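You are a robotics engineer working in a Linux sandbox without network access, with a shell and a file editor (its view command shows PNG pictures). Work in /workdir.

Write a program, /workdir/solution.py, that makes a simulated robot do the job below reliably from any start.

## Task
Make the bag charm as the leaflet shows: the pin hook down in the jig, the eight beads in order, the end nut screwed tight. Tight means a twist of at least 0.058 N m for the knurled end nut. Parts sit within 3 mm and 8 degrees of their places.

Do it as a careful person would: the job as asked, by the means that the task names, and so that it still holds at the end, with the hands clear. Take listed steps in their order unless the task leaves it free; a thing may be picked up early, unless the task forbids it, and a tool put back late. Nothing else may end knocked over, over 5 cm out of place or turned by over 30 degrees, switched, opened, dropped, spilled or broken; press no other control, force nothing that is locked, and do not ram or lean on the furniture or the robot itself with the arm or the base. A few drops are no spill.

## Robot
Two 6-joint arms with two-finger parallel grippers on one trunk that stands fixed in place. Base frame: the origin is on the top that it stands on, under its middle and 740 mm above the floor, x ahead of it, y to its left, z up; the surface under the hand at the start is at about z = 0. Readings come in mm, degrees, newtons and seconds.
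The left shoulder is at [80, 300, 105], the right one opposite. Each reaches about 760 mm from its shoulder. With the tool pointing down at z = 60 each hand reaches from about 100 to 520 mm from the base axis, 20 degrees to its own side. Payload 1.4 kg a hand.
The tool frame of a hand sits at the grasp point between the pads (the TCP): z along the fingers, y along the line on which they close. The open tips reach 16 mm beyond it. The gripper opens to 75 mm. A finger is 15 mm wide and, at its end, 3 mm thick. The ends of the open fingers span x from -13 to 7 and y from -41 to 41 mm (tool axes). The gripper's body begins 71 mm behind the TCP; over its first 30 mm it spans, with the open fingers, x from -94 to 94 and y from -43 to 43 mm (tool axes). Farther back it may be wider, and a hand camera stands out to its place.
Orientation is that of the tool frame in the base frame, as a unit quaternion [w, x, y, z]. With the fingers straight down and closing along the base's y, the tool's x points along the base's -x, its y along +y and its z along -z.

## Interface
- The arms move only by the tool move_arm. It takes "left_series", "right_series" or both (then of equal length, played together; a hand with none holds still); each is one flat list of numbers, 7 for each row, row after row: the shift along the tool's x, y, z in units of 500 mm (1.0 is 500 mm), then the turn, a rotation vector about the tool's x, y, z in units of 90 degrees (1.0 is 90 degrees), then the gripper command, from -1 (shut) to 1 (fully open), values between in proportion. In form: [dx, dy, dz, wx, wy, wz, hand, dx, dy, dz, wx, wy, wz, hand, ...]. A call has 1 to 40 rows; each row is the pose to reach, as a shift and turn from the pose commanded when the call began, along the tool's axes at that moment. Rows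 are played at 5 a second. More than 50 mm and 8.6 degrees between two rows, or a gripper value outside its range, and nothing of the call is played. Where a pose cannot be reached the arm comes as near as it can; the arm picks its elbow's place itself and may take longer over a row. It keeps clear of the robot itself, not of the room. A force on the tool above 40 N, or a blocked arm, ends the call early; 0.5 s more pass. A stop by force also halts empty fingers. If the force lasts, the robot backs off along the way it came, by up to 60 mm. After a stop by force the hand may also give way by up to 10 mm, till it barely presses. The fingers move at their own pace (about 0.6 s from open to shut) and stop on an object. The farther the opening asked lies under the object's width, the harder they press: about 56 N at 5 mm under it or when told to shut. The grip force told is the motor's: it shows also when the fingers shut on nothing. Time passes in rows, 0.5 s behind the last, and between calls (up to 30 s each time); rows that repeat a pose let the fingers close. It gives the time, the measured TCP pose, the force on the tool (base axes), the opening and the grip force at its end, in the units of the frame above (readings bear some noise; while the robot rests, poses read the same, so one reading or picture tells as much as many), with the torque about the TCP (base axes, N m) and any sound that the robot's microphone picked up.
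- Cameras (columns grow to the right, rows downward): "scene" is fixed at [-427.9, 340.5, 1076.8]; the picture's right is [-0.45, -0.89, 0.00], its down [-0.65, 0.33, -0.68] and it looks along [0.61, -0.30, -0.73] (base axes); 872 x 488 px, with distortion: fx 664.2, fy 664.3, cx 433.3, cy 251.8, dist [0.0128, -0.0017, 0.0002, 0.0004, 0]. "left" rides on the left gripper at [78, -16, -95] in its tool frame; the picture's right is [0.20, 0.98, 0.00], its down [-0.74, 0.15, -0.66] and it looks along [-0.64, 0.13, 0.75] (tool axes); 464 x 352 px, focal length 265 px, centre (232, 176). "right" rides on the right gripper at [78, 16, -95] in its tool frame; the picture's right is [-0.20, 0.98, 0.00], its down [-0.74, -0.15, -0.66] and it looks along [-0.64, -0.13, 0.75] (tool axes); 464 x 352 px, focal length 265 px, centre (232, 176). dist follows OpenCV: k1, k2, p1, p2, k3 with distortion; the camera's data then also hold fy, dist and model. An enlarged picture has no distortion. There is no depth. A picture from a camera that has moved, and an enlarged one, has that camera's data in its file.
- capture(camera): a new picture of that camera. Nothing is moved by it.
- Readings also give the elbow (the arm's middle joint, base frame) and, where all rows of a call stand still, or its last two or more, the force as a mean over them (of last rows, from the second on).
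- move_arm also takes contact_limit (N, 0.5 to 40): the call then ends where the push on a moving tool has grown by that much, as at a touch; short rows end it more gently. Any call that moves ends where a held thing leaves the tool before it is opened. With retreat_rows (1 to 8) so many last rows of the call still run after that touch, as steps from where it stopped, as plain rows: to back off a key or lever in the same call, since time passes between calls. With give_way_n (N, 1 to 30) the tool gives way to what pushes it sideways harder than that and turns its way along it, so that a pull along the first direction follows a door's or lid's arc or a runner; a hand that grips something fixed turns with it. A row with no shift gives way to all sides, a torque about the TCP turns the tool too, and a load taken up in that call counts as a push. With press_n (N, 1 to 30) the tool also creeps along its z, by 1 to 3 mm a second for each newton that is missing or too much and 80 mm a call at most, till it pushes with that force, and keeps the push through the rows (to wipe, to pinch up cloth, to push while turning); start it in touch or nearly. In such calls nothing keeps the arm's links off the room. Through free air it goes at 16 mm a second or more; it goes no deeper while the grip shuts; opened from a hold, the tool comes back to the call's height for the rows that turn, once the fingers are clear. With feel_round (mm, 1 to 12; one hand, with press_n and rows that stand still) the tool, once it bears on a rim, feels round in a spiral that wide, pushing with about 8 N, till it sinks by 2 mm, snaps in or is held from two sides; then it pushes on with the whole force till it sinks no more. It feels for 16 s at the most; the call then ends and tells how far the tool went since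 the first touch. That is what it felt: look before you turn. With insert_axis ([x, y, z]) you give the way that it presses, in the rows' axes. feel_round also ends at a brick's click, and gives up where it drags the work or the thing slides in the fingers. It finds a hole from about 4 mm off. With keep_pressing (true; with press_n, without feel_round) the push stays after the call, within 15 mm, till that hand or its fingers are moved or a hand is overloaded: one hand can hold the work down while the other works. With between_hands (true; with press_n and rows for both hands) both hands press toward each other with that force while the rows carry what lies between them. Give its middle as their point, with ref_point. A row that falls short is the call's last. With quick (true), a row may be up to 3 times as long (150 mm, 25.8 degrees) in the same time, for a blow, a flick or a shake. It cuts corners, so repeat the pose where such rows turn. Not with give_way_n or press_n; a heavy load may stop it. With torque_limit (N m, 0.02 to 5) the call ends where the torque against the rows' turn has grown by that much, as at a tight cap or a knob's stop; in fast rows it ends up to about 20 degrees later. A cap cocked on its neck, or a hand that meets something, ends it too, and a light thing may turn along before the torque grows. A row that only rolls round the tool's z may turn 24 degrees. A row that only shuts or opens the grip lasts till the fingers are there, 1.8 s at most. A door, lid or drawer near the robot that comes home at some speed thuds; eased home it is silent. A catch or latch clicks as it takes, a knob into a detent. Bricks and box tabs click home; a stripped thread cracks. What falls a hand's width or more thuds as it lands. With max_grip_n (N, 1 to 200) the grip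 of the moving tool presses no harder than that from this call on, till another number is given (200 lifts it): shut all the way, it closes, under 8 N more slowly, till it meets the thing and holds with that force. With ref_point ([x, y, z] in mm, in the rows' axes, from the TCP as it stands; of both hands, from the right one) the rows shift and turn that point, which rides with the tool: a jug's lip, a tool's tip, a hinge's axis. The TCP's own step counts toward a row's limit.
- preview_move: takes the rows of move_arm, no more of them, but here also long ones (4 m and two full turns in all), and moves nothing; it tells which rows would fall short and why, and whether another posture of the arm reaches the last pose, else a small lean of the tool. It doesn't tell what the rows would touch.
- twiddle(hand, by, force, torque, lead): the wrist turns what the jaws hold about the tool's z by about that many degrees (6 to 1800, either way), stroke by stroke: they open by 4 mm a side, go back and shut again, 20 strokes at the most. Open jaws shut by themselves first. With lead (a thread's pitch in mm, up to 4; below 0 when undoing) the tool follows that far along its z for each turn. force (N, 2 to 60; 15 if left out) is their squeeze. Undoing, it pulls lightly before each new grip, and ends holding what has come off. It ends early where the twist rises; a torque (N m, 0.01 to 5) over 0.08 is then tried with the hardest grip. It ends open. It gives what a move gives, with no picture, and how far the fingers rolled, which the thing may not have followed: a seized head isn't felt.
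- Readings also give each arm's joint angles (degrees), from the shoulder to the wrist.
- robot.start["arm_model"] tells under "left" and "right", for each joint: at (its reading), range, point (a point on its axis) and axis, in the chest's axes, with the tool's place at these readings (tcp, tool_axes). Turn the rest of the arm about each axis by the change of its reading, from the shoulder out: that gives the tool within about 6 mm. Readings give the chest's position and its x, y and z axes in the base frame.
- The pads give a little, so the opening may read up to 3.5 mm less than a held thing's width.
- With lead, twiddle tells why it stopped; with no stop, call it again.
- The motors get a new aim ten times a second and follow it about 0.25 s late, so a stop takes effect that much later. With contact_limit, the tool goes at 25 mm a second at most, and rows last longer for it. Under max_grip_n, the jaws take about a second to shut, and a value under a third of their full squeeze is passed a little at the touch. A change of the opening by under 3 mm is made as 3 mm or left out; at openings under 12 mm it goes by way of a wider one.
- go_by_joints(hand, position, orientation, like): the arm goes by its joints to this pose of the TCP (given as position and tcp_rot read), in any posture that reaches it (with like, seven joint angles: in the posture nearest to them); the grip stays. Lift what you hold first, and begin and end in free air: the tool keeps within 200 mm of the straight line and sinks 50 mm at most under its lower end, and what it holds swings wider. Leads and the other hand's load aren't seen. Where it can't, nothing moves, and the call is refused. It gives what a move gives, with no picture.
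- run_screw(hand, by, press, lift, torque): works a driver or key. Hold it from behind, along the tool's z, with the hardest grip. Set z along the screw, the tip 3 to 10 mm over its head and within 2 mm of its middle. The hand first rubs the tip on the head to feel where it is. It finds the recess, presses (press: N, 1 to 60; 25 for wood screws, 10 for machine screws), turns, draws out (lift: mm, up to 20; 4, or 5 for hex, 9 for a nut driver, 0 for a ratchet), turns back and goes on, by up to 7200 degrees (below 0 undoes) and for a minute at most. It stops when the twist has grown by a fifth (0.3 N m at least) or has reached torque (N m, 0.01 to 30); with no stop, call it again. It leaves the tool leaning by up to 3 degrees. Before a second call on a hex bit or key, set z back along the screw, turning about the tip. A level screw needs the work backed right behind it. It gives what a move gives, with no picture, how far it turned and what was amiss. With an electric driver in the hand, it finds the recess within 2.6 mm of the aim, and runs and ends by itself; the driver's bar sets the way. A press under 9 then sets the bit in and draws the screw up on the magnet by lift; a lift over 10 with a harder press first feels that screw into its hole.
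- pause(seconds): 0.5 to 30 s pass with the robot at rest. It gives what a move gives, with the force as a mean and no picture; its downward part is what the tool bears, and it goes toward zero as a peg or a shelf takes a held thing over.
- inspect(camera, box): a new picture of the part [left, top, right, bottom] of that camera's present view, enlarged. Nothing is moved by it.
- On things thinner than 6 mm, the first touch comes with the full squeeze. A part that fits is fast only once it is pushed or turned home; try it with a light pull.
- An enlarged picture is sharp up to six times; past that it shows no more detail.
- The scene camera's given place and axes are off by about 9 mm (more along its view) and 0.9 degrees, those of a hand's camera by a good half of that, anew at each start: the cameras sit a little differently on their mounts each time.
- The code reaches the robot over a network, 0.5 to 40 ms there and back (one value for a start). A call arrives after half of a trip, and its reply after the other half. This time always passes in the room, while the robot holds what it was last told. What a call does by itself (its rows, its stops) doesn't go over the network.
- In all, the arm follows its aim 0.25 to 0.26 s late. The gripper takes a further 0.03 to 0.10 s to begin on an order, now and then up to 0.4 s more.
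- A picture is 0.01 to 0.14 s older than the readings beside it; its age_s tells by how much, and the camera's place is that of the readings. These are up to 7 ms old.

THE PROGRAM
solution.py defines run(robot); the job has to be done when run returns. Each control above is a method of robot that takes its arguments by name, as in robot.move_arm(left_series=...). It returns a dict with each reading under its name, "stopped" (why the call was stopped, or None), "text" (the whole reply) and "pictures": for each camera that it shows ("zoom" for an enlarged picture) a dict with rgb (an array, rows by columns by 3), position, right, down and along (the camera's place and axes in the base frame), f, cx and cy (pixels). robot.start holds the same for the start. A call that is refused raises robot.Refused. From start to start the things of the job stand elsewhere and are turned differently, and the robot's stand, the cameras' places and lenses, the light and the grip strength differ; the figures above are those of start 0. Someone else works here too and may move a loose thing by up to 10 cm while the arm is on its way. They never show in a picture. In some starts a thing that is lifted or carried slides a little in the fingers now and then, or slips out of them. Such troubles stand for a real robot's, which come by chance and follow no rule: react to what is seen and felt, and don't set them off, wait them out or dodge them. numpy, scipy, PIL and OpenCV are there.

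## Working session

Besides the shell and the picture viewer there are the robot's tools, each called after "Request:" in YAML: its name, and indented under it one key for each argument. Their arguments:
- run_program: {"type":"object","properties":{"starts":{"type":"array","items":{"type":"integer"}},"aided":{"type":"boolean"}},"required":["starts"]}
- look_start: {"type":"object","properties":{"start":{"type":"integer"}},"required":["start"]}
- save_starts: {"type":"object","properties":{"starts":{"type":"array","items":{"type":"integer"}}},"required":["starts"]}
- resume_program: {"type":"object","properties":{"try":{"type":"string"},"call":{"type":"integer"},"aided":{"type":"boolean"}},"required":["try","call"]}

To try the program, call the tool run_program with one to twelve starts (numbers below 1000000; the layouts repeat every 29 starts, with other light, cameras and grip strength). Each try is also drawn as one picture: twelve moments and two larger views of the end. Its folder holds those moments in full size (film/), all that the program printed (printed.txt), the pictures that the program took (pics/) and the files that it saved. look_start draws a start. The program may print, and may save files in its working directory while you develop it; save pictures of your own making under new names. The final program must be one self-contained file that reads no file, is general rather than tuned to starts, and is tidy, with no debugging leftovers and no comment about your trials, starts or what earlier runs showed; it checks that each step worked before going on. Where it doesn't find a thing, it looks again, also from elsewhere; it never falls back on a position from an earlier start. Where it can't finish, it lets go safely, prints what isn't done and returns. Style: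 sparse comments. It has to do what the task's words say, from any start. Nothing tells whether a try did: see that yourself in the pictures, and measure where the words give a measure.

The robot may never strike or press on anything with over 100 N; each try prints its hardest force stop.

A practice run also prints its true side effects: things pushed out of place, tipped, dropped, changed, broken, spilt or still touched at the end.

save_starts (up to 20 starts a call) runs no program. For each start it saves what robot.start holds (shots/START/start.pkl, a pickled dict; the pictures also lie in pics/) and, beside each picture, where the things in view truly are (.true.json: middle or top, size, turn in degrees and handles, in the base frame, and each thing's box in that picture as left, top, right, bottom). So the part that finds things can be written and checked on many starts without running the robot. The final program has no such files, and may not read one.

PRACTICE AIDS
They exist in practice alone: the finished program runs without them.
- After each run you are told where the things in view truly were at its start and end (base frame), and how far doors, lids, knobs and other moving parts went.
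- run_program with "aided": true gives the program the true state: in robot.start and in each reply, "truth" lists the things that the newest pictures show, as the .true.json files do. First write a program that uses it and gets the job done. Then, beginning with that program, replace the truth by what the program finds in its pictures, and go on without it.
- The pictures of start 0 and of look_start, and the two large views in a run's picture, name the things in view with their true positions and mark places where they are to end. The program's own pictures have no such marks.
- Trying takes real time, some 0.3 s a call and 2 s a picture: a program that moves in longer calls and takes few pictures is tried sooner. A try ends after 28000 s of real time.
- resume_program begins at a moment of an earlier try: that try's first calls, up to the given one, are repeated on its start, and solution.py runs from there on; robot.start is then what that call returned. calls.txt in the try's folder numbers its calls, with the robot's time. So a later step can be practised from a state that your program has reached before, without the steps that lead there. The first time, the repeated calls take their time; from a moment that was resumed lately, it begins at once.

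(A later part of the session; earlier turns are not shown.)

```bash
cd /workdir; ls; wc -l src/*.py; cat src/full.py; cat build.sh
```

```text
__pycache__
build.sh
out.txt
pics
runs
shots
solution.py
src
start0
tile.py
tmp
   186 src/arm.py
   125 src/calib.py
   105 src/dev.py
    37 src/devlib.py
    48 src/exp1.py
    29 src/exp10.py
    39 src/exp11.py
    32 src/exp12.py
    26 src/exp13.py
    14 src/exp14.py
    22 src/exp15.py
    23 src/exp2.py
    37 src/exp3.py
    24 src/exp4.py
    26 src/exp5.py
    24 src/exp6.py
    16 src/exp7.py
    25 src/exp8.py
    38 src/exp9.py
   283 src/find.py
    42 src/full.py
   667 src/job.py
   156 src/kin.py
    91 src/kin0.py
   254 src/plan.py
   313 src/scene.py
   325 src/shapes.py
   127 src/survey.py
   272 src/vision.py
    85 src/world.py
  3491 total
trace_calls('hunt','find_part','find_pin','examine','examine_pin','plan','take','carry','put_down','measure','align','refit','confirm','lower','beside_pin','spot_held',
            'permitted','stance','straighten','nudge','square_up','grip_nut','handy_way','restage','nut_gap','sound_out','sweep','let_go','recover','crown_grasp','Bench.park')
_go=Arm.go
def logged_go(self,p,R=None,**k):
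    r=_go(self,p,R,**k); say('      go',self.side,p.round(1),'err',(self.pose[0]-p).round(1),'F',self.reading[self.side+'_force'],'open',self.opening); return r
Arm.go=logged_go
def say_truth(b):
    if not TRUTH or b.jig is None: return
    b.robot.capture(camera='scene')
    say('TRUTH',' | '.join('%s %s y%.0f t%.0f'%(t['name'].split()[0],np.array(t['centre'],int),t['yaw'],t['tilt']) for t in sorted(TRUTH,key=lambda t:t['centre'][2]) if norm((t['centre']-b.jig[0])[:2])<25 and t['name'].split()[0] in('charm','purple','knurled')))
def stepped(fn):
    def step(b,*a):
        say('STEP',fn.__name__,*map(brief,a))
        try: fn(b,*a)
        except Trouble as e: say('MISHAP',fn.__name__,e); raise
        except Exception as e: say('MISHAP BUG',traceback.format_exc()[-1200:]); raise
        finally: dump(b)
        if fn.__name__=='take_stock': say('jig',b.jig[0],bearing(b.jig[1][:,0])/DEG,'rest',b.rest and b.rest[0],' '.join(map(brief,b.parts)))
        say_truth(b); checkpoint(b,'%s%d'%(fn.__name__,len(b.charm())))
    return step
for n in ('take_stock','stand_pin','thread','start_nut','screw','recover'): globals()[n]=stepped(globals()[n])
_set_grip=Arm.set_grip
def logged_grip(self,o,**k):
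    tw=lambda: self.reading[self.side+'_torque'][2]
    before=tw(); r=_set_grip(self,o,**k)
    if sys._getframe(1).f_code.co_name=='screw': say('      TWIST %.2f -> %.2f'%(before,tw()),' '.join('%s%.0f'%(t['name'][0],t['yaw']) for t in TRUTH if t['name'].split()[0] in('charm','purple','knurled')))
    if o==0: say('      shut',self.side,k.get('max_grip_n'),'->',self.opening)
    return r
Arm.set_grip=logged_grip
def run(robot):
    b=dev_bench(robot)
    try: finish(b)
    except Exception as e: say(traceback.format_exc()); print('FAILED',e)
    import resource; say('END rss',resource.getrusage(0).ru_maxrss/1e3,'cpu',time.process_time())
    dump(b)
_twist=Arm.twist
def logged_twist(self,n):
    t=_twist(self,n); say('      MEAN %.2f (%d)'%(t,n)); return t
Arm.twist=logged_twist
_finish=finish
def finish(b):
    _finish(b); say_truth(b)
#!/bin/bash
# build.sh out extra...
out=$1; shift
cat $(for m in kin world arm vision shapes calib scene survey find plan job; do [ -f src/$m.py ] && echo src/$m.py; done) "$@" > $out
```

```bash
cd /workdir; cat src/job.py
```

```text
# ---------------------------------------------------------------- handling

GRIP = 25
SLOT = Raised(JIG, -JIG_TOP)


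def refit(bench, part, views):
    """Corrects a resting part's pose by the close-ups taken on the way to it."""
    kind, view = part.kind, views[-1]
    poses = [(part.p, spin(2, yaw * DEG) @ part.R) for yaw in (np.arange(-9, 10, 1.5) if kind is PIN else [0])]
    fit = search(view, kind.shape, poses, (12 if kind is PIN else 8) / len(views), [4, 4, 4, 0.03, 0.03, 0.03])
    if fit is None or fit.score < 0.2:
        raise Trouble(f"the {kind.name} part is not where it was")
    if unit(view.eye - fit.p)[2] < 0.3 and kind is not PIN:
        part.p = Fit(views[-1:], kind.shape, (fit.p, part.R), [8, 8, 8, 0.01, 0.01, 0.02]).p
    elif len(views) == 1 and kind is not PIN:
        part.p, part.R = settle(bench, view, kind, fit.pose)
    else:
        fit = Fit(views, kind.shape, fit.pose, [2, 2, 0.4, 0.01, 0.01, 0.02], prior=part.pose)
        part.p, part.R = fit.p, fit.R if kind is PIN else part.R


def take(bench, grasp):
    arm, part = grasp.arm, grasp.part
    p, R = grasp.tool(*part.pose)
    bench.travel(arm, arm.reach(p - LIFT * R[:, 2], R)[0], grip=grasp.opening)
    views = []
    for back in (15, 0):
        views.append(bench.close_up(arm, *((part.at(15), 50) if part.kind is PIN else (part.p, 24))))
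        refit(bench, part, views)
        p, R = grasp.tool(*part.pose)
        arm.go(p - back * R[:, 2], R)
    arm.set_grip(0, max_grip_n=GRIP)
    if not grasp.holds():
        arm.set_grip(grasp.opening)
        arm.back_off(RETREAT)
        raise Trouble(f"the fingers did not shut on the {part.kind.name} part")
    grasp.note(*part.pose)
    grasp.home, bench.grasp = arm.pose, grasp
    bench.remove(part)
    arm.shift(lift_from(arm, p))
    check_held(grasp)


def check_held(grasp):
    if not grasp.holds():
        raise Trouble(f"the {grasp.part.kind.name} part is not in the fingers")


def release(bench, grasp, pose):
    arm, part = grasp.arm, grasp.part
    arm.set_grip(grasp.width + 10)
    arm.load, (part.p, part.R) = arm.load[:0], pose
    bench.remove(part)
    bench.add(part)
    arm.back_off(RETREAT)


def carry(bench, grasp, goal):
    """Takes the held part to the first place of its goal; gives the axes and the last place."""
    found = goal(grasp)
    if found is None:
        raise Trouble(f"the {grasp.part.kind.name} part sits badly in the fingers")
    _, R, first, last = found
    way = first - grasp.held()[0]
    if norm(way[:2]) < 20 and way[2] > 0:
        grasp.arm.shift(way[2] * UP)
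    bench.travel(grasp.arm, grasp.arm.reach(*grasp.tool(first, R))[0], 15.0)
    check_held(grasp)
    return R, last


def put_down(bench, grasp, goal):
    R, place = carry(bench, grasp, goal)
    grasp.bring(place, R, tries=2)
    release(bench, grasp, (place, R))
    bench.grasp = None


def watches(bench, arm, target):
    eye, axes = arm.camera_pose(arm.joints)
    return (norm(target - eye) < 460 and angle_between(target - eye, axes[:, 2]) < 35 * DEG
            and bench.sight(eye, target, [bench.other(arm)], bench.charm(), 12.0) > 0.05)


def anchored_view(bench, camera, middle, radius, shape, pose):
    """A close-up, slid so that a thing at rest shows where it is known to be; None if that is not seen."""
    view = bench.close_up(camera, middle, radius)
    spread = [8, 8, 3, 0.003, 0.003, 0.003] if shape is SLOT else [8, 8, 0.1, 0.003, 0.003, 0.02]
    for reach in (4.5, 10):
        fit = search(view, shape, [pose], reach, spread, axes_along(unit(pose[0] - view.eye)), grain=0.3)
        if fit and fit.score > 0.48:
            break
    if fit is None or fit.score < 0.25 or (shape is SLOT and fit.one_sided > 0.87):
        return None
    view.slide(pose[0] - fit.p)
    return view


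def spot_held(view, grasp, shape, guesses, swung=True):
    """Fits the held part near one of these poses; it may have slid and swung between the pads."""
    p, R = grasp.arm.pose
    pads = p + 12 * R[:, 2]
    for reach, swings in ((7, [0]), (12, np.arange(-32, 33, 8) if swung else [0])):
        turns = [turn(swing * DEG * R[:, 1]) for swing in swings]
        poses = [(pads + swing @ (place - pads), swing @ axes) for swing in turns for place, axes in guesses]
        fit = search(view, shape, poses, reach, [5, 5, 5] + [0.08 if swung else 0.03] * 3, grain=0.3, count=4)
        if fit and fit.score > 0.45:
            break
    return fit if fit and fit.score > 0.27 else None


def asideness(way, rays):
    return np.max([np.abs(np.sin(bearing(way) - bearing(ray))) for ray in rays] or [0], 0)


def measure(bench, grasp, middle, radius, anchor):
    """Sees the held part beside an anchor at rest in two views that agree, and notes its pose."""
    arm, observer, kind = grasp.arm, bench.other(grasp.arm), grasp.part.kind
    shape, pose, closing = SHANK if kind is PIN else kind.shape, grasp.held(), arm.pose[1][:, 1]
    sights, tried = [], []

    def merit(way):
        aside = asideness(way, [ray for _, _, ray in sights[:1]])
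        behind_finger = np.maximum(np.abs(way @ closing) - 0.7, 0) * (kind is not PIN)
        repeated = sum(np.maximum(way @ other - 0.85, 0) for other in tried)
        return 3 * np.minimum(aside, 0.85) - 2 * np.abs(way[:, 2] - 0.3) - 8 * (behind_finger + repeated)

    check_held(grasp)
    for attempt in range(7):
        camera = observer if attempt else arm
        if attempt > 1:
            bench.look(middle, merit, (190, 240, 300, 370, 440), bench.charm(), 12.0)
        elif attempt and not watches(bench, observer, middle):
            continue
        tried.append(unit(camera.camera_pose(camera.joints)[0] - middle))
        view = anchored_view(bench, camera, middle, radius, *anchor)
        fit = view and spot_held(view, grasp, shape, [pose] + [grasp.held()] * bool(sights), kind is PIN or not sights)
        if not fit or (kind is not PIN and fit.shown < 0.4 and attempt < 4):
            continue
        ray = unit(view.eye - fit.p)
        sights.append((view, fit, ray))
        pose = (fit if kind is PIN else max((fit for _, fit, _ in sights), key=lambda fit: fit.evidence)).pose
        for other_view, other_fit, other_ray in sights[:-1]:
            normal = np.cross(ray, other_ray)
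            skew, apart = abs((fit.p - other_fit.p) @ unit(normal)), asideness(ray, [other_ray]) if attempt < 4 else norm(normal)
            if apart > 0.5 and skew < (3.0 if kind is PIN else 1.5) + 0.5 * max(attempt - 2, 0):
                views, p = [other_view, view], meeting_point([other_view.eye, view.eye], [other_ray, ray])
                pose = Fit(views, shape, (p, pose[1]), [2, 2, 2, 0.03, 0.03, 0.03], reach=0.9).pose
                pose = (pose[0], rolled(views, pose).R) if kind is PIN else pose
                grasp.note(*pose)
                return pose
    raise Trouble(f"the held {kind.name} part was not seen from two sides")


def beside_pin(bench, grasp):
    """Whether a camera shows the pin running past the held bead and not into it."""
    kind, (p, R) = grasp.part.kind, grasp.held()
    below = rod(-kind.height / 2 - 22, -kind.height / 2 - 2, 0.5)
    for arm in bench.arms.values():
        if arm is grasp.arm or watches(bench, arm, p):
            view = bench.close_up(arm, p - 10 * UP, 36)
            bead = spot_held(view, grasp, kind.shape, [(p, R)])
            wire = bead and search(view, below, [(bead.p, bench.pin.R)], 16, [5, 5, 5, 0.03, 0.03, 0.03], grain=0.3)
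            if wire and wire.score > 0.5 and abs((wire.p - bead.p) @ unit(np.cross(UP, view.eye - p))) > 6:
                return True
    return False


def squared(kind, held, R):
    """The axes that a held part is to take: R, or for a round one the nearest with that axis."""
    if kind.square or kind is PIN:
        return R
    return turn(np.cross(held[:, 2], R[:, 2])) @ held


def align(bench, grasp, goal, place, R, *what):
    """Brings the held part to a pose beside an anchor, by sight; gives its axes."""
    kind, off = grasp.part.kind, np.inf
    for attempt in range(7):
        R = squared(kind, grasp.held()[1], R)
        if norm(rotvec(R @ grasp.held()[1].T)) > 12 * DEG:
            R = carry(bench, grasp, goal)[0]
        grasp.bring(place, R)
        p, axes = measure(bench, grasp, *what)
        off = norm(across(p - place, R[:, 2])) + 0.25 * norm(rotvec(axes @ squared(kind, axes, R).T)) / DEG
        if off < 1.0 + 0.2 * attempt and abs((p - place) @ R[:, 2]) < 2:
            return squared(kind, axes, R)
    raise Trouble(f"the {kind.name} part stays {off:.1f} mm off its line")


def lower(grasp, places, R, step=3.0):
    """Takes the held part down through the places; tells whether nothing was in its way."""
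    for place in places:
        grasp.bring(place, R, step=step, tries=1)
        if (grasp.held()[0] - place)[2] > 3.5:
            return False
    return True


def sweep(grasp, centre, yaw):
    """Turns the hand about the vertical through centre."""
    start = bearing((grasp.arm.aimed_pose[1] @ grasp.R)[:, 0])
    angle = wrap(yaw - start)
    yaws = start + np.linspace(0, angle, int(abs(angle) / (8 * DEG)) + 2)
    grasp.arm.play(grasp.arm.reach(*grasp.tool(centre, spin(2, yaws)))[0])


# --------------------------------------------------------------- the charm

def charm_anchor(bench, height, depth):
    """The charm's shape from depth under a height upward, and its pose about that height."""
    pin, low = bench.pin, height - depth
    shapes = [Stack(levels)] if (levels := bench.levels(low)) else []
    if bench.charm()[-1].kind is not NUT:
        low = max(low, bench.stack_top())
        shapes += [Raised(POINT, PIN_TIP)] + [rod(low, PIN_TIP - 10, 0.5)] * bool(low < PIN_TIP - 12)
    return Raised(Group(*shapes), -height), (pin.at(height), pin.R)


def anchor_under(bench, kind, place):
    """The shape and pose of what shows of the charm just under a part at this place."""
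    pin, middle = bench.pin, (place - bench.pin.p)[2]
    top = middle - kind.height / 2
    levels = [(shape, z) for shape, z in bench.levels(top - 24) if z < top]
    return Raised(Stack(levels + [(kind.shape, middle)], len(levels)), -top), (pin.at(top), pin.R)


def confirm(bench, part, least=0.25):
    """Whether a part shows in its place on the charm."""
    kind, tried = part.kind, []
    middle, shape = (part.p + 15 * UP, SHANK) if kind is PIN else (part.p, kind.shape)
    anchor = anchor_under(bench, kind, part.p) if len(bench.charm()) > 2 else (SLOT, seat_of(bench, PIN))
    for arm in [*bench.arms.values(), None, None]:
        if arm is None:
            arm = bench.look(middle, lambda way: slanting(tried)(way) - 2 * way[:, 2], (240, 300), bench.charm(), 15.0)
        elif not watches(bench, arm, middle):
            continue
        tried.append(unit(arm.camera_pose(arm.joints)[0] - middle))
        view = anchored_view(bench, arm, middle, 36, *anchor)
        poses = upright_poses(kind, part.p) if kind.square else [part.pose]
        fit = view and search(view, shape, poses, 3, [1, 1, 0.1, 0.02, 0.02, 0.04], axes_along(tried[-1]), grain=0.3)
        if fit and fit.score > least and norm(fit.p - part.p) < (3.5 if kind is NUT else 2):
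            return fit
    return None


def gauged_view(bench, arm, middle, radius):
    """A close-up whose camera is placed and turned by one of the jig; None if the jig does not show."""
    p, R = seat_of(bench, PIN)
    gauge = anchored_view(bench, arm, p - 12 * UP, 60, SLOT, (p, R))
    if gauge is None:
        return None
    jig = Fit([gauge], SLOT, (p, R), [3, 3, 3, 0.03, 0.03, 0.03])
    view, swing = bench.close_up(arm, middle, radius), R @ jig.R.T
    view.slide(p + swing @ (gauge.eye - jig.p) - view.eye)
    view.axes = swing @ view.axes
    return view


def charm_views(bench, middle, radius):
    """Yields gauged close-ups of the charm from across the slot, each from another side."""
    slot, tried = bench.jig[1][:, 0], []

    def merit(way):
        return 3 * np.minimum(asideness(way, [slot]), 0.85) + slanting(tried)(way) - way[:, 2]

    for _ in range(4):
        arm = bench.look(bench.pin.at(55), merit, (300, 370), bench.charm(), 15.0, either=bool(tried))
        tried.append(unit(arm.camera_pose(arm.joints)[0] - bench.pin.p))
        view = gauged_view(bench, arm, middle, radius)
        if view:
            yield view


def stance(bench, allowed=1.8):
    """The pose of the pin, which can lean along the slot; None if it does not show.

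    A tip that is farther off than allowed is looked at twice.
    """
    pin, shape, views = bench.pin, charm_anchor(bench, 0.0, 0.0)[0], []
    leans = turn(np.arange(-24, 25, 1.5)[:, None] * DEG * bench.jig[1][:, 1])
    poses = [(pin.p + 19 * (lean[:, 2] - UP), lean @ pin.R) for lean in leans]
    for view in charm_views(bench, pin.at(70), 88):
        fit = search(view, shape, poses, 2, [1, 0.3, 0.4, 0.0003, 0.1, 0.02], bench.jig[1], grain=0.7, others=views)
        if fit and fit.score > 0.25:
            if views or norm((fit.p + PIN_TIP * fit.R[:, 2] - pin.p)[:2]) < allowed:
                return fit.pose
            views.append(view)
    return None


def nudge(bench, grasp, anchor, pose, wanted):
    """Takes hold of a part of the charm that has this pose and sets it to the wanted one."""
    arm, (p, R) = grasp.arm, grasp.tool(*pose)
    bench.travel(arm, arm.reach(p - 30 * R[:, 2], R)[0], 12.0, grip=grasp.opening)
    arm.go(p, R, step=6.0)
    view = anchored_view(bench, arm, pose[0], 30, *anchor)
    error = arm.camera_pose(arm.joints)[0] - view.eye if view else 0
    grasp.bring(pose[0] + error, pose[1])
    arm.set_grip(0, max_grip_n=GRIP)
    grasp.bring(wanted[0] + error, wanted[1], step=3.0, tries=2)
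    arm.set_grip(grasp.opening)
    arm.back_off(RETREAT)


def square_up(bench, cube):
    """Turns the cube on the charm square to the jig, less what tightening will turn it."""
    wanted, allowed = (bench.jig[1], 4.0) if bench.tight else (bench.jig[1] @ spin(2, 2.5 * DEG), 2.5)
    shape = Stack([(part.kind.shape, (part.p - cube.p)[2]) for part in bench.charm() if part.p[2] >= cube.p[2]], 1)
    for attempt in range(4):
        fits = (search(view, shape, upright_poses(cube.kind, cube.p), 4, [2, 2, 0.4, 0.01, 0.01, 0.2], grain=0.3)
                for view in charm_views(bench, cube.p, 25))
        fit = next((fit for fit in fits if fit and fit.score > 0.25), None)
        if fit is None:
            raise Trouble("the cube does not show on the charm")
        off = wrap(bearing(fit.R[:, 0]) - bearing(wanted[:, 0]), np.pi / 2)
        cube.R = spin(2, off) @ wanted
        grasp = abs(off) > (allowed + 0.5 * attempt) * DEG and plan(bench, cube, lambda grasp: (slant_merit(grasp),))
        if not grasp:
            return
        bench.tight = bench.tight and abs(off) < 9 * DEG    # the nut may turn back with the cube
        nudge(bench, grasp, (shape, cube.pose), cube.pose, (cube.p, wanted))
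    raise Trouble("the cube does not stay square")


def straighten(bench):
    """Stands the pin upright if it leans, and squares the cube on it."""
    pin, top = bench.pin, bench.charm()[-1]
    part = top if top.kind is NUT else pin
    height = (top.p - pin.p)[2] if top.kind is NUT else max(PIN_TIP - 12, bench.stack_top() + 8.5)
    for allowed in (1.8, 2.0, 2.3, 2.6):
        pose = stance(bench, allowed)
        if pose is None:
            raise Trouble("the pin does not show in the jig")
        p, R = pose
        if norm((p + PIN_TIP * R[:, 2] - pin.p)[:2]) < allowed:
            cube = next((part for part in bench.charm() if part.kind.square), None)
            return cube and square_up(bench, cube)
        grasp, yaws = crown_grasp(bench, part, pin.at(height))
        crown = np.r_[p[:2], JIG_TOP] + height * R[:, 2]
        grasp.opening, upright = 36.0, spin(2, yaws[len(yaws) // 2])
        anchor = charm_anchor(bench, height, 35)[0], (crown, R)
        nudge(bench, grasp, anchor, (crown, axes_along(R[:, 2]) @ upright), (pin.at(height), upright))
    raise Trouble("the pin leans in the jig")


def nut_gap(bench, arm, expected):
    """The gap under the nut on the pin, as the arm's camera shows it; None if it does not."""
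    top = bench.stack_top()
    place = bench.pin.at(top + expected + NUT.height / 2)
    view = anchored_view(bench, arm, place - 4 * UP, 26, *anchor_under(bench, NUT, place))
    fit = view and search(view, NUT.shape, [(place, bench.pin.R)], 7, [3, 3, 0.3, 0.03, 0.03, 0.03],
                          axes_along(unit(place - view.eye)), grain=0.3)
    if not fit or fit.score < 0.3:
        return None
    seen = meeting_point([view.eye, place], [unit(fit.p - view.eye), UP])
    return expected + (seen - place)[2] if norm((seen - place)[:2]) < 1.2 else None


# ----------------------------------------------------------------- the job

NUT_RESTS = 4.2     # the gap under the nut before its thread takes
PITCH = 0.5
NUT_GRIP = 32       # N; at this squeeze the pads slip on the nut at well over twice the twist that counts as tight
WRIST_FRICTION, TIGHT_TWIST = 0.06, 0.11    # N m; the twist that is asked for is 0.058


def locate(bench, kind):
    """A loose part of this kind, just seen from near."""
    near = None
    for _ in range(4):
        loose = [part for part in bench.parts if part.kind is kind and not part.placed]
        part = max(loose, key=lambda part: abs(part.R[2, 2])) if loose and near is None else find_part(bench, kind, near)
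        if examine(bench, part):
            return part
        near = part.p
        bench.remove(part)
    raise Trouble(f"a {kind.name} part was not found")


def restage(bench, part):
    """Puts an awkward part down anew, going nearer to the robot's own guard if there is no other way."""
    staging = onto_table(bench, part)
    for daring in (0.0, 12.0, 24.0, 40.0):
        bench.daring = daring
        grasp = plan(bench, part, staging, anyhow=True)
        if grasp:
            take(bench, grasp)
            return put_down(bench, grasp, staging)
        for arm in bench.arms.values():
            bench.park(arm)
    raise Trouble(f"the {part.kind.name} part cannot be reached")


def fetch(bench, kind, goal):
    """Picks a part up so that it can reach its goal."""
    for _ in range(5):
        bench.daring = 0.0
        if kind is PIN:
            find_pin(bench)
        part = bench.pin if kind is PIN else locate(bench, kind)
        grasp = plan(bench, part, goal)
        if grasp:
            take(bench, grasp)
            return grasp
        restage(bench, part)
    raise Trouble(f"the {kind.name} part could not be set right")


def seat_of(bench, kind):
    """The pose of the next part on the charm."""
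    if kind is PIN:
        return bench.jig[0] + JIG_TOP * UP, bench.jig[1]
    return bench.pin.at(bench.stack_top() + kind.height / 2 + (kind is NUT) * NUT_RESTS / 2), bench.pin.R


def leave(bench, grasp, pose):
    """Lets go of a part on the charm and checks that it is there."""
    release(bench, grasp, pose)
    if not confirm(bench, grasp.part):
        raise Trouble(f"the {grasp.part.kind.name} part is not in its place")
    bench.grasp = None


def stand_pin(bench):
    goal = into_jig(bench)
    grasp = fetch(bench, PIN, goal)
    R, seat = carry(bench, grasp, goal)
    for _ in range(4):
        R = align(bench, grasp, goal, seat + (5 - HOOK_END) * UP, R, seat + 18 * UP, 36, (SLOT, seat_of(bench, PIN)))
        if lower(grasp, seat + np.array([[22], [15], [8], [-0.5]]) * UP, R):
            grasp.part.placed = True
            leave(bench, grasp, (seat, R))
            return straighten(bench)
    raise Trouble("the hook does not go into the slot")


def over_tip(bench, grasp, goal, R):
    """Lines the held part up just over the pin's tip; gives its axes."""
    pin, half = bench.pin, grasp.part.kind.height / 2
    for gap in (12, 10 if grasp.part.kind.square else 5):
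        R = align(bench, grasp, goal, pin.at(PIN_TIP + gap + half), R, pin.at(PIN_TIP + 4), 30, charm_anchor(bench, PIN_TIP, 40))
    return R


def lift_off(bench, grasp):
    """Raises a part that is held at the jig until it is clear of the slot or the pin."""
    kind, p = grasp.part.kind, grasp.held()[0]
    clear = JIG_TOP + (8 - HOOK_END if kind is PIN else PIN_TIP + 15 + kind.height / 2)
    if norm((p - bench.jig[0])[:2]) < 30 and p[2] < clear:
        grasp.arm.shift((clear - p[2]) * UP)


def thread(bench, kind):
    pin, (seat, _) = bench.pin, seat_of(bench, kind)
    goal = onto_pin(bench, kind, (seat - pin.p)[2] + 1)
    grasp = fetch(bench, kind, goal)
    R, last = carry(bench, grasp, goal)
    through = pin.at(PIN_TIP - min(8 + kind.height / 2, PIN_TIP - (seat - pin.p)[2] - 1))
    for _ in range(4):
        R = over_tip(bench, grasp, goal, R)
        if lower(grasp, [pin.at(PIN_TIP + kind.height / 2 - 6), through], R) and not beside_pin(bench, grasp):
            break
        lift_off(bench, grasp)
    else:
        raise Trouble(f"the {kind.name} bead does not go on the pin")
    grasp.part.placed = True
    bench.make_room(grasp.arm, grasp.arm.reach(*grasp.tool(np.linspace(through, last, 4), R))[0], 8)
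    grasp.bring(last, R, step=6.0, tries=1)
    leave(bench, grasp, (seat, R))
    if kind.square:
        straighten(bench)


def start_nut(bench):
    """Sets the nut on the pin and gives it a first turn under a light push."""
    rest = bench.pin.at(bench.stack_top() + NUT_RESTS + NUT.height / 2)
    goal = onto_thread(bench, rest - 2 * UP)
    grasp = fetch(bench, NUT, goal)
    arm, R = grasp.arm, carry(bench, grasp, goal)[0]
    for _ in range(4):
        R = over_tip(bench, grasp, goal, R)
        lower(grasp, [rest + 3 * UP, rest], R, 2.0)
        grasp.part.placed = True    # the thread may have caught, and lifting the nut would then pull the pin out
        gaps = (nut_gap(bench, camera, NUT_RESTS) for camera in (arm, bench.other(arm))
                if camera is arm or watches(bench, camera, rest))
        gap = next((gap for gap in gaps if gap is not None), NUT_RESTS)
        if gap < NUT_RESTS + 3:
            break
        grasp.part.placed = False
        lift_off(bench, grasp)
    else:
        raise Trouble("the nut does not go on the pin")
    p, axes = arm.aimed_pose
    centre, yaws = p + axes @ grasp.p - (gap - NUT_RESTS + 2) * UP, clear_turns(bench, grasp, rest - 2 * UP)
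    if len(yaws):
        bench.make_room(arm, arm.reach(*grasp.tool(centre, spin(2, yaws)))[0], 10)
        sweep(grasp, centre, yaws[-1])
    leave(bench, grasp, seat_of(bench, NUT))
    straighten(bench)


def sound_out(bench, grasp, yaws):
    """Swings the open hand over the nut; gives where the seated nut's middle is for this arm, and the arm's sag."""
    arm, top, errors, sags = grasp.arm, bench.stack_top(), [], []
    above = grasp.part.p + 22 * UP
    anchor = anchor_under(bench, NUT, grasp.part.p)
    bench.park(bench.other(arm), arm.reach(*grasp.tool(above, spin(2, yaws)))[0])
    bench.travel(arm, arm.reach(*grasp.tool(above, spin(2, yaws[-1])))[0], 12.0, grip=grasp.opening)
    for yaw in np.linspace(yaws[-1], yaws[0], 4):
        sweep(grasp, above, yaw)
        sags.append(arm.aimed_pose[0] - arm.pose[0])
        view = anchored_view(bench, arm, bench.pin.at(top), 28, *anchor)
        if view:
            seen = Fit([view], *anchor, [8, 8, 8, 0.02, 0.02, 0.02]).p
            errors.append(arm.camera_pose(arm.joints)[0] - view.eye + seen - anchor[1][0])
    if len(errors) < 3:
        raise Trouble("the top of the charm was not seen")
    return bench.pin.at(top + NUT.height / 2) + np.mean(errors, 0), np.mean(sags, 0)


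def grip_nut(grasp, place, yaw):
    """Shuts the fingers on the nut alone, going higher where they meet the wider bead under it."""
    for rise in (0, 2, 4):
        grasp.bring(place + rise * UP, spin(2, yaw), step=6.0, tolerance=1.2, tries=2)
        grasp.arm.set_grip(0, max_grip_n=NUT_GRIP)
        if NUT.width - 4 < grasp.arm.opening < NUT.width + 0.5:
            return rise
        grasp.arm.set_grip(grasp.opening)
    raise Trouble("the fingers do not shut on the nut")


def has_stalled(gaps, stride, turns):
    """Whether the nut has all but stopped sinking over so many turns; gaps has one entry, or None, for each stroke."""
    count = int(turns / stride) + 2
    seen = [(number, gap) for number, gap in enumerate(gaps[-count:]) if gap is not None]
    return len(gaps) >= count and len(seen) >= 0.8 * count and np.polyfit(*zip(*seen), 1)[0] > -0.3 * PITCH * stride


def screw(bench):
    """Runs the nut down stroke by stroke until it sits on the beads and the pads slip on it under a rise in twist."""
    nut = bench.charm()[-1]
    grasp, yaws = crown_grasp(bench, nut, nut.p)
    arm, (seated, sag) = grasp.arm, sound_out(bench, grasp, yaws)
    gap, stride = NUT_RESTS / 2, (yaws[0] - yaws[-1]) / (2 * np.pi)
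    gaps, free, seating = [], [], [0.0] * 3
    for stroke in range(int(20 / stride)):
        gaps.append(nut_gap(bench, arm, gap))
        gap = gap if gaps[-1] is None else max(gaps[-1], 0.0)
        twist = np.mean(seating[-3:]) - np.median(free + [WRIST_FRICTION] * 2)
        if gap < 1.3 and has_stalled(gaps, stride, 1.0 if twist > TIGHT_TWIST else 4.0):
            bench.tight, nut.p = True, bench.pin.at(bench.stack_top() + NUT.height / 2)
            return arm.shift(RETREAT * UP)
        if gaps[-4:] == [None] * 4 or has_stalled(gaps, stride, 5):
            break
        seated = seated + grip_nut(grasp, seated + gap * UP, yaws[0]) * UP / 2
        centre = seated + sag + gap * UP
        sweep(grasp, centre - min(2 + 0.2 * stroke, 4) * (gap > NUT_RESTS - 1) * UP, yaws[-1])
        (seating if gap < 1.3 else free).append(arm.twist(3 if gap < 1.3 else 1))
        arm.set_grip(grasp.opening)
        sweep(grasp, centre, yaws[0])
    raise Trouble("the nut does not run down the thread")


def let_go(bench):
    """Empties the hands and backs them off; a part that is not on the charm is put down."""
    grasp = bench.grasp
    if grasp and len(grasp.arm.load):
        arm, part = grasp.arm, grasp.part
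        if part.placed or arm.opening < 0.8:
            return release(bench, grasp, grasp.held())
        grasp.width = arm.opening
        lift_off(bench, grasp)
        first, second = [onto_table(bench, part), back_home][::-1 if part.kind is PIN else 1]
        try:
            return put_down(bench, grasp, first)
        except Trouble:
            check_held(grasp)
            return put_down(bench, grasp, second)
    for arm in bench.arms.values():
        if arm.grip < 20:
            arm.set_grip(30)
        if bench.clearance(arm, arm.joints) < 12:
            arm.back_off(25)


def recover(bench):
    """After a mishap: frees the hands, stands the pin upright and finds the part that was handled last."""
    let_go(bench)
    part = bench.grasp and bench.grasp.part
    there = None
    if part:
        bench.remove(part)
        if norm((part.p - bench.jig[0])[:2]) < 70:
            there = Pin(seat_of(bench, PIN)) if part.kind is PIN else Part(part.kind, seat_of(bench, part.kind))
            there.placed = True
            bench.add(there)
    try:
        for arm in bench.arms.values():
            bench.park(arm)
        if bench.charm() and (there is not bench.pin or stance(bench)):
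            straighten(bench)
        if there and confirm(bench, there, 0.36):
            part = there = None
    finally:
        bench.remove(there)
    if part and part.kind is PIN:
        find_pin(bench, part.at(60) * [1, 1, 0])
    elif part:
        find_part(bench, part.kind, part.p * [1, 1, 0] + 10 * UP)
    bench.grasp = None


def take_stock(bench):
    survey(bench)
    for kind in [KINDS[name] for name in ORDER] + [NUT]:
        if sum(part.kind is kind for part in bench.parts) < kind.count:
            hunt(bench, kind, bench.views, None, 3)


def steps_left(bench):
    """What is still to do, as names and actions."""
    steps = [("the pin", stand_pin)]
    steps += [(f"the {name} bead", lambda bench, name=name: thread(bench, KINDS[name])) for name in ORDER]
    steps += [("setting the nut on", start_nut)]
    first = [("finding the things", take_stock)] * (bench.clutter is None)
    return first + steps[len(bench.charm()):] + [("screwing the nut tight", screw)] * (not bench.tight)


def work(bench):
    """Does the steps in order and tries again after mishaps; gives the last mishap if it gives up."""
    mishaps, upset = [], False
    while True:
        steps = steps_left(bench)
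        bench.setbacks = mishaps.count(len(steps))
        try:
            if upset:
                recover(bench)
                upset = False
            elif steps:
                steps[0][1](bench)
            else:
                straighten(bench)
                if bench.tight:
                    return None
                raise Trouble("the nut may have eased")
        except Exception as mishap:
            upset = True
            mishaps.append(len(steps))
            if bench.setbacks >= 9 or len(mishaps) > 40:
                return mishap


def finish(bench):
    mishap = work(bench)
    for action in [let_go] * 2 * bool(mishap) + [lambda bench, arm=arm: bench.park(arm) for arm in bench.arms.values()]:
        try:
            action(bench)
        except Trouble as trouble:
            print("A hand could not be drawn back:", trouble)
    if mishap:
        print(f"Not done: {', '.join(name for name, _ in steps_left(bench)) or 'standing the pin upright'} ({mishap}).")
    else:
        print("The charm is made.")
```

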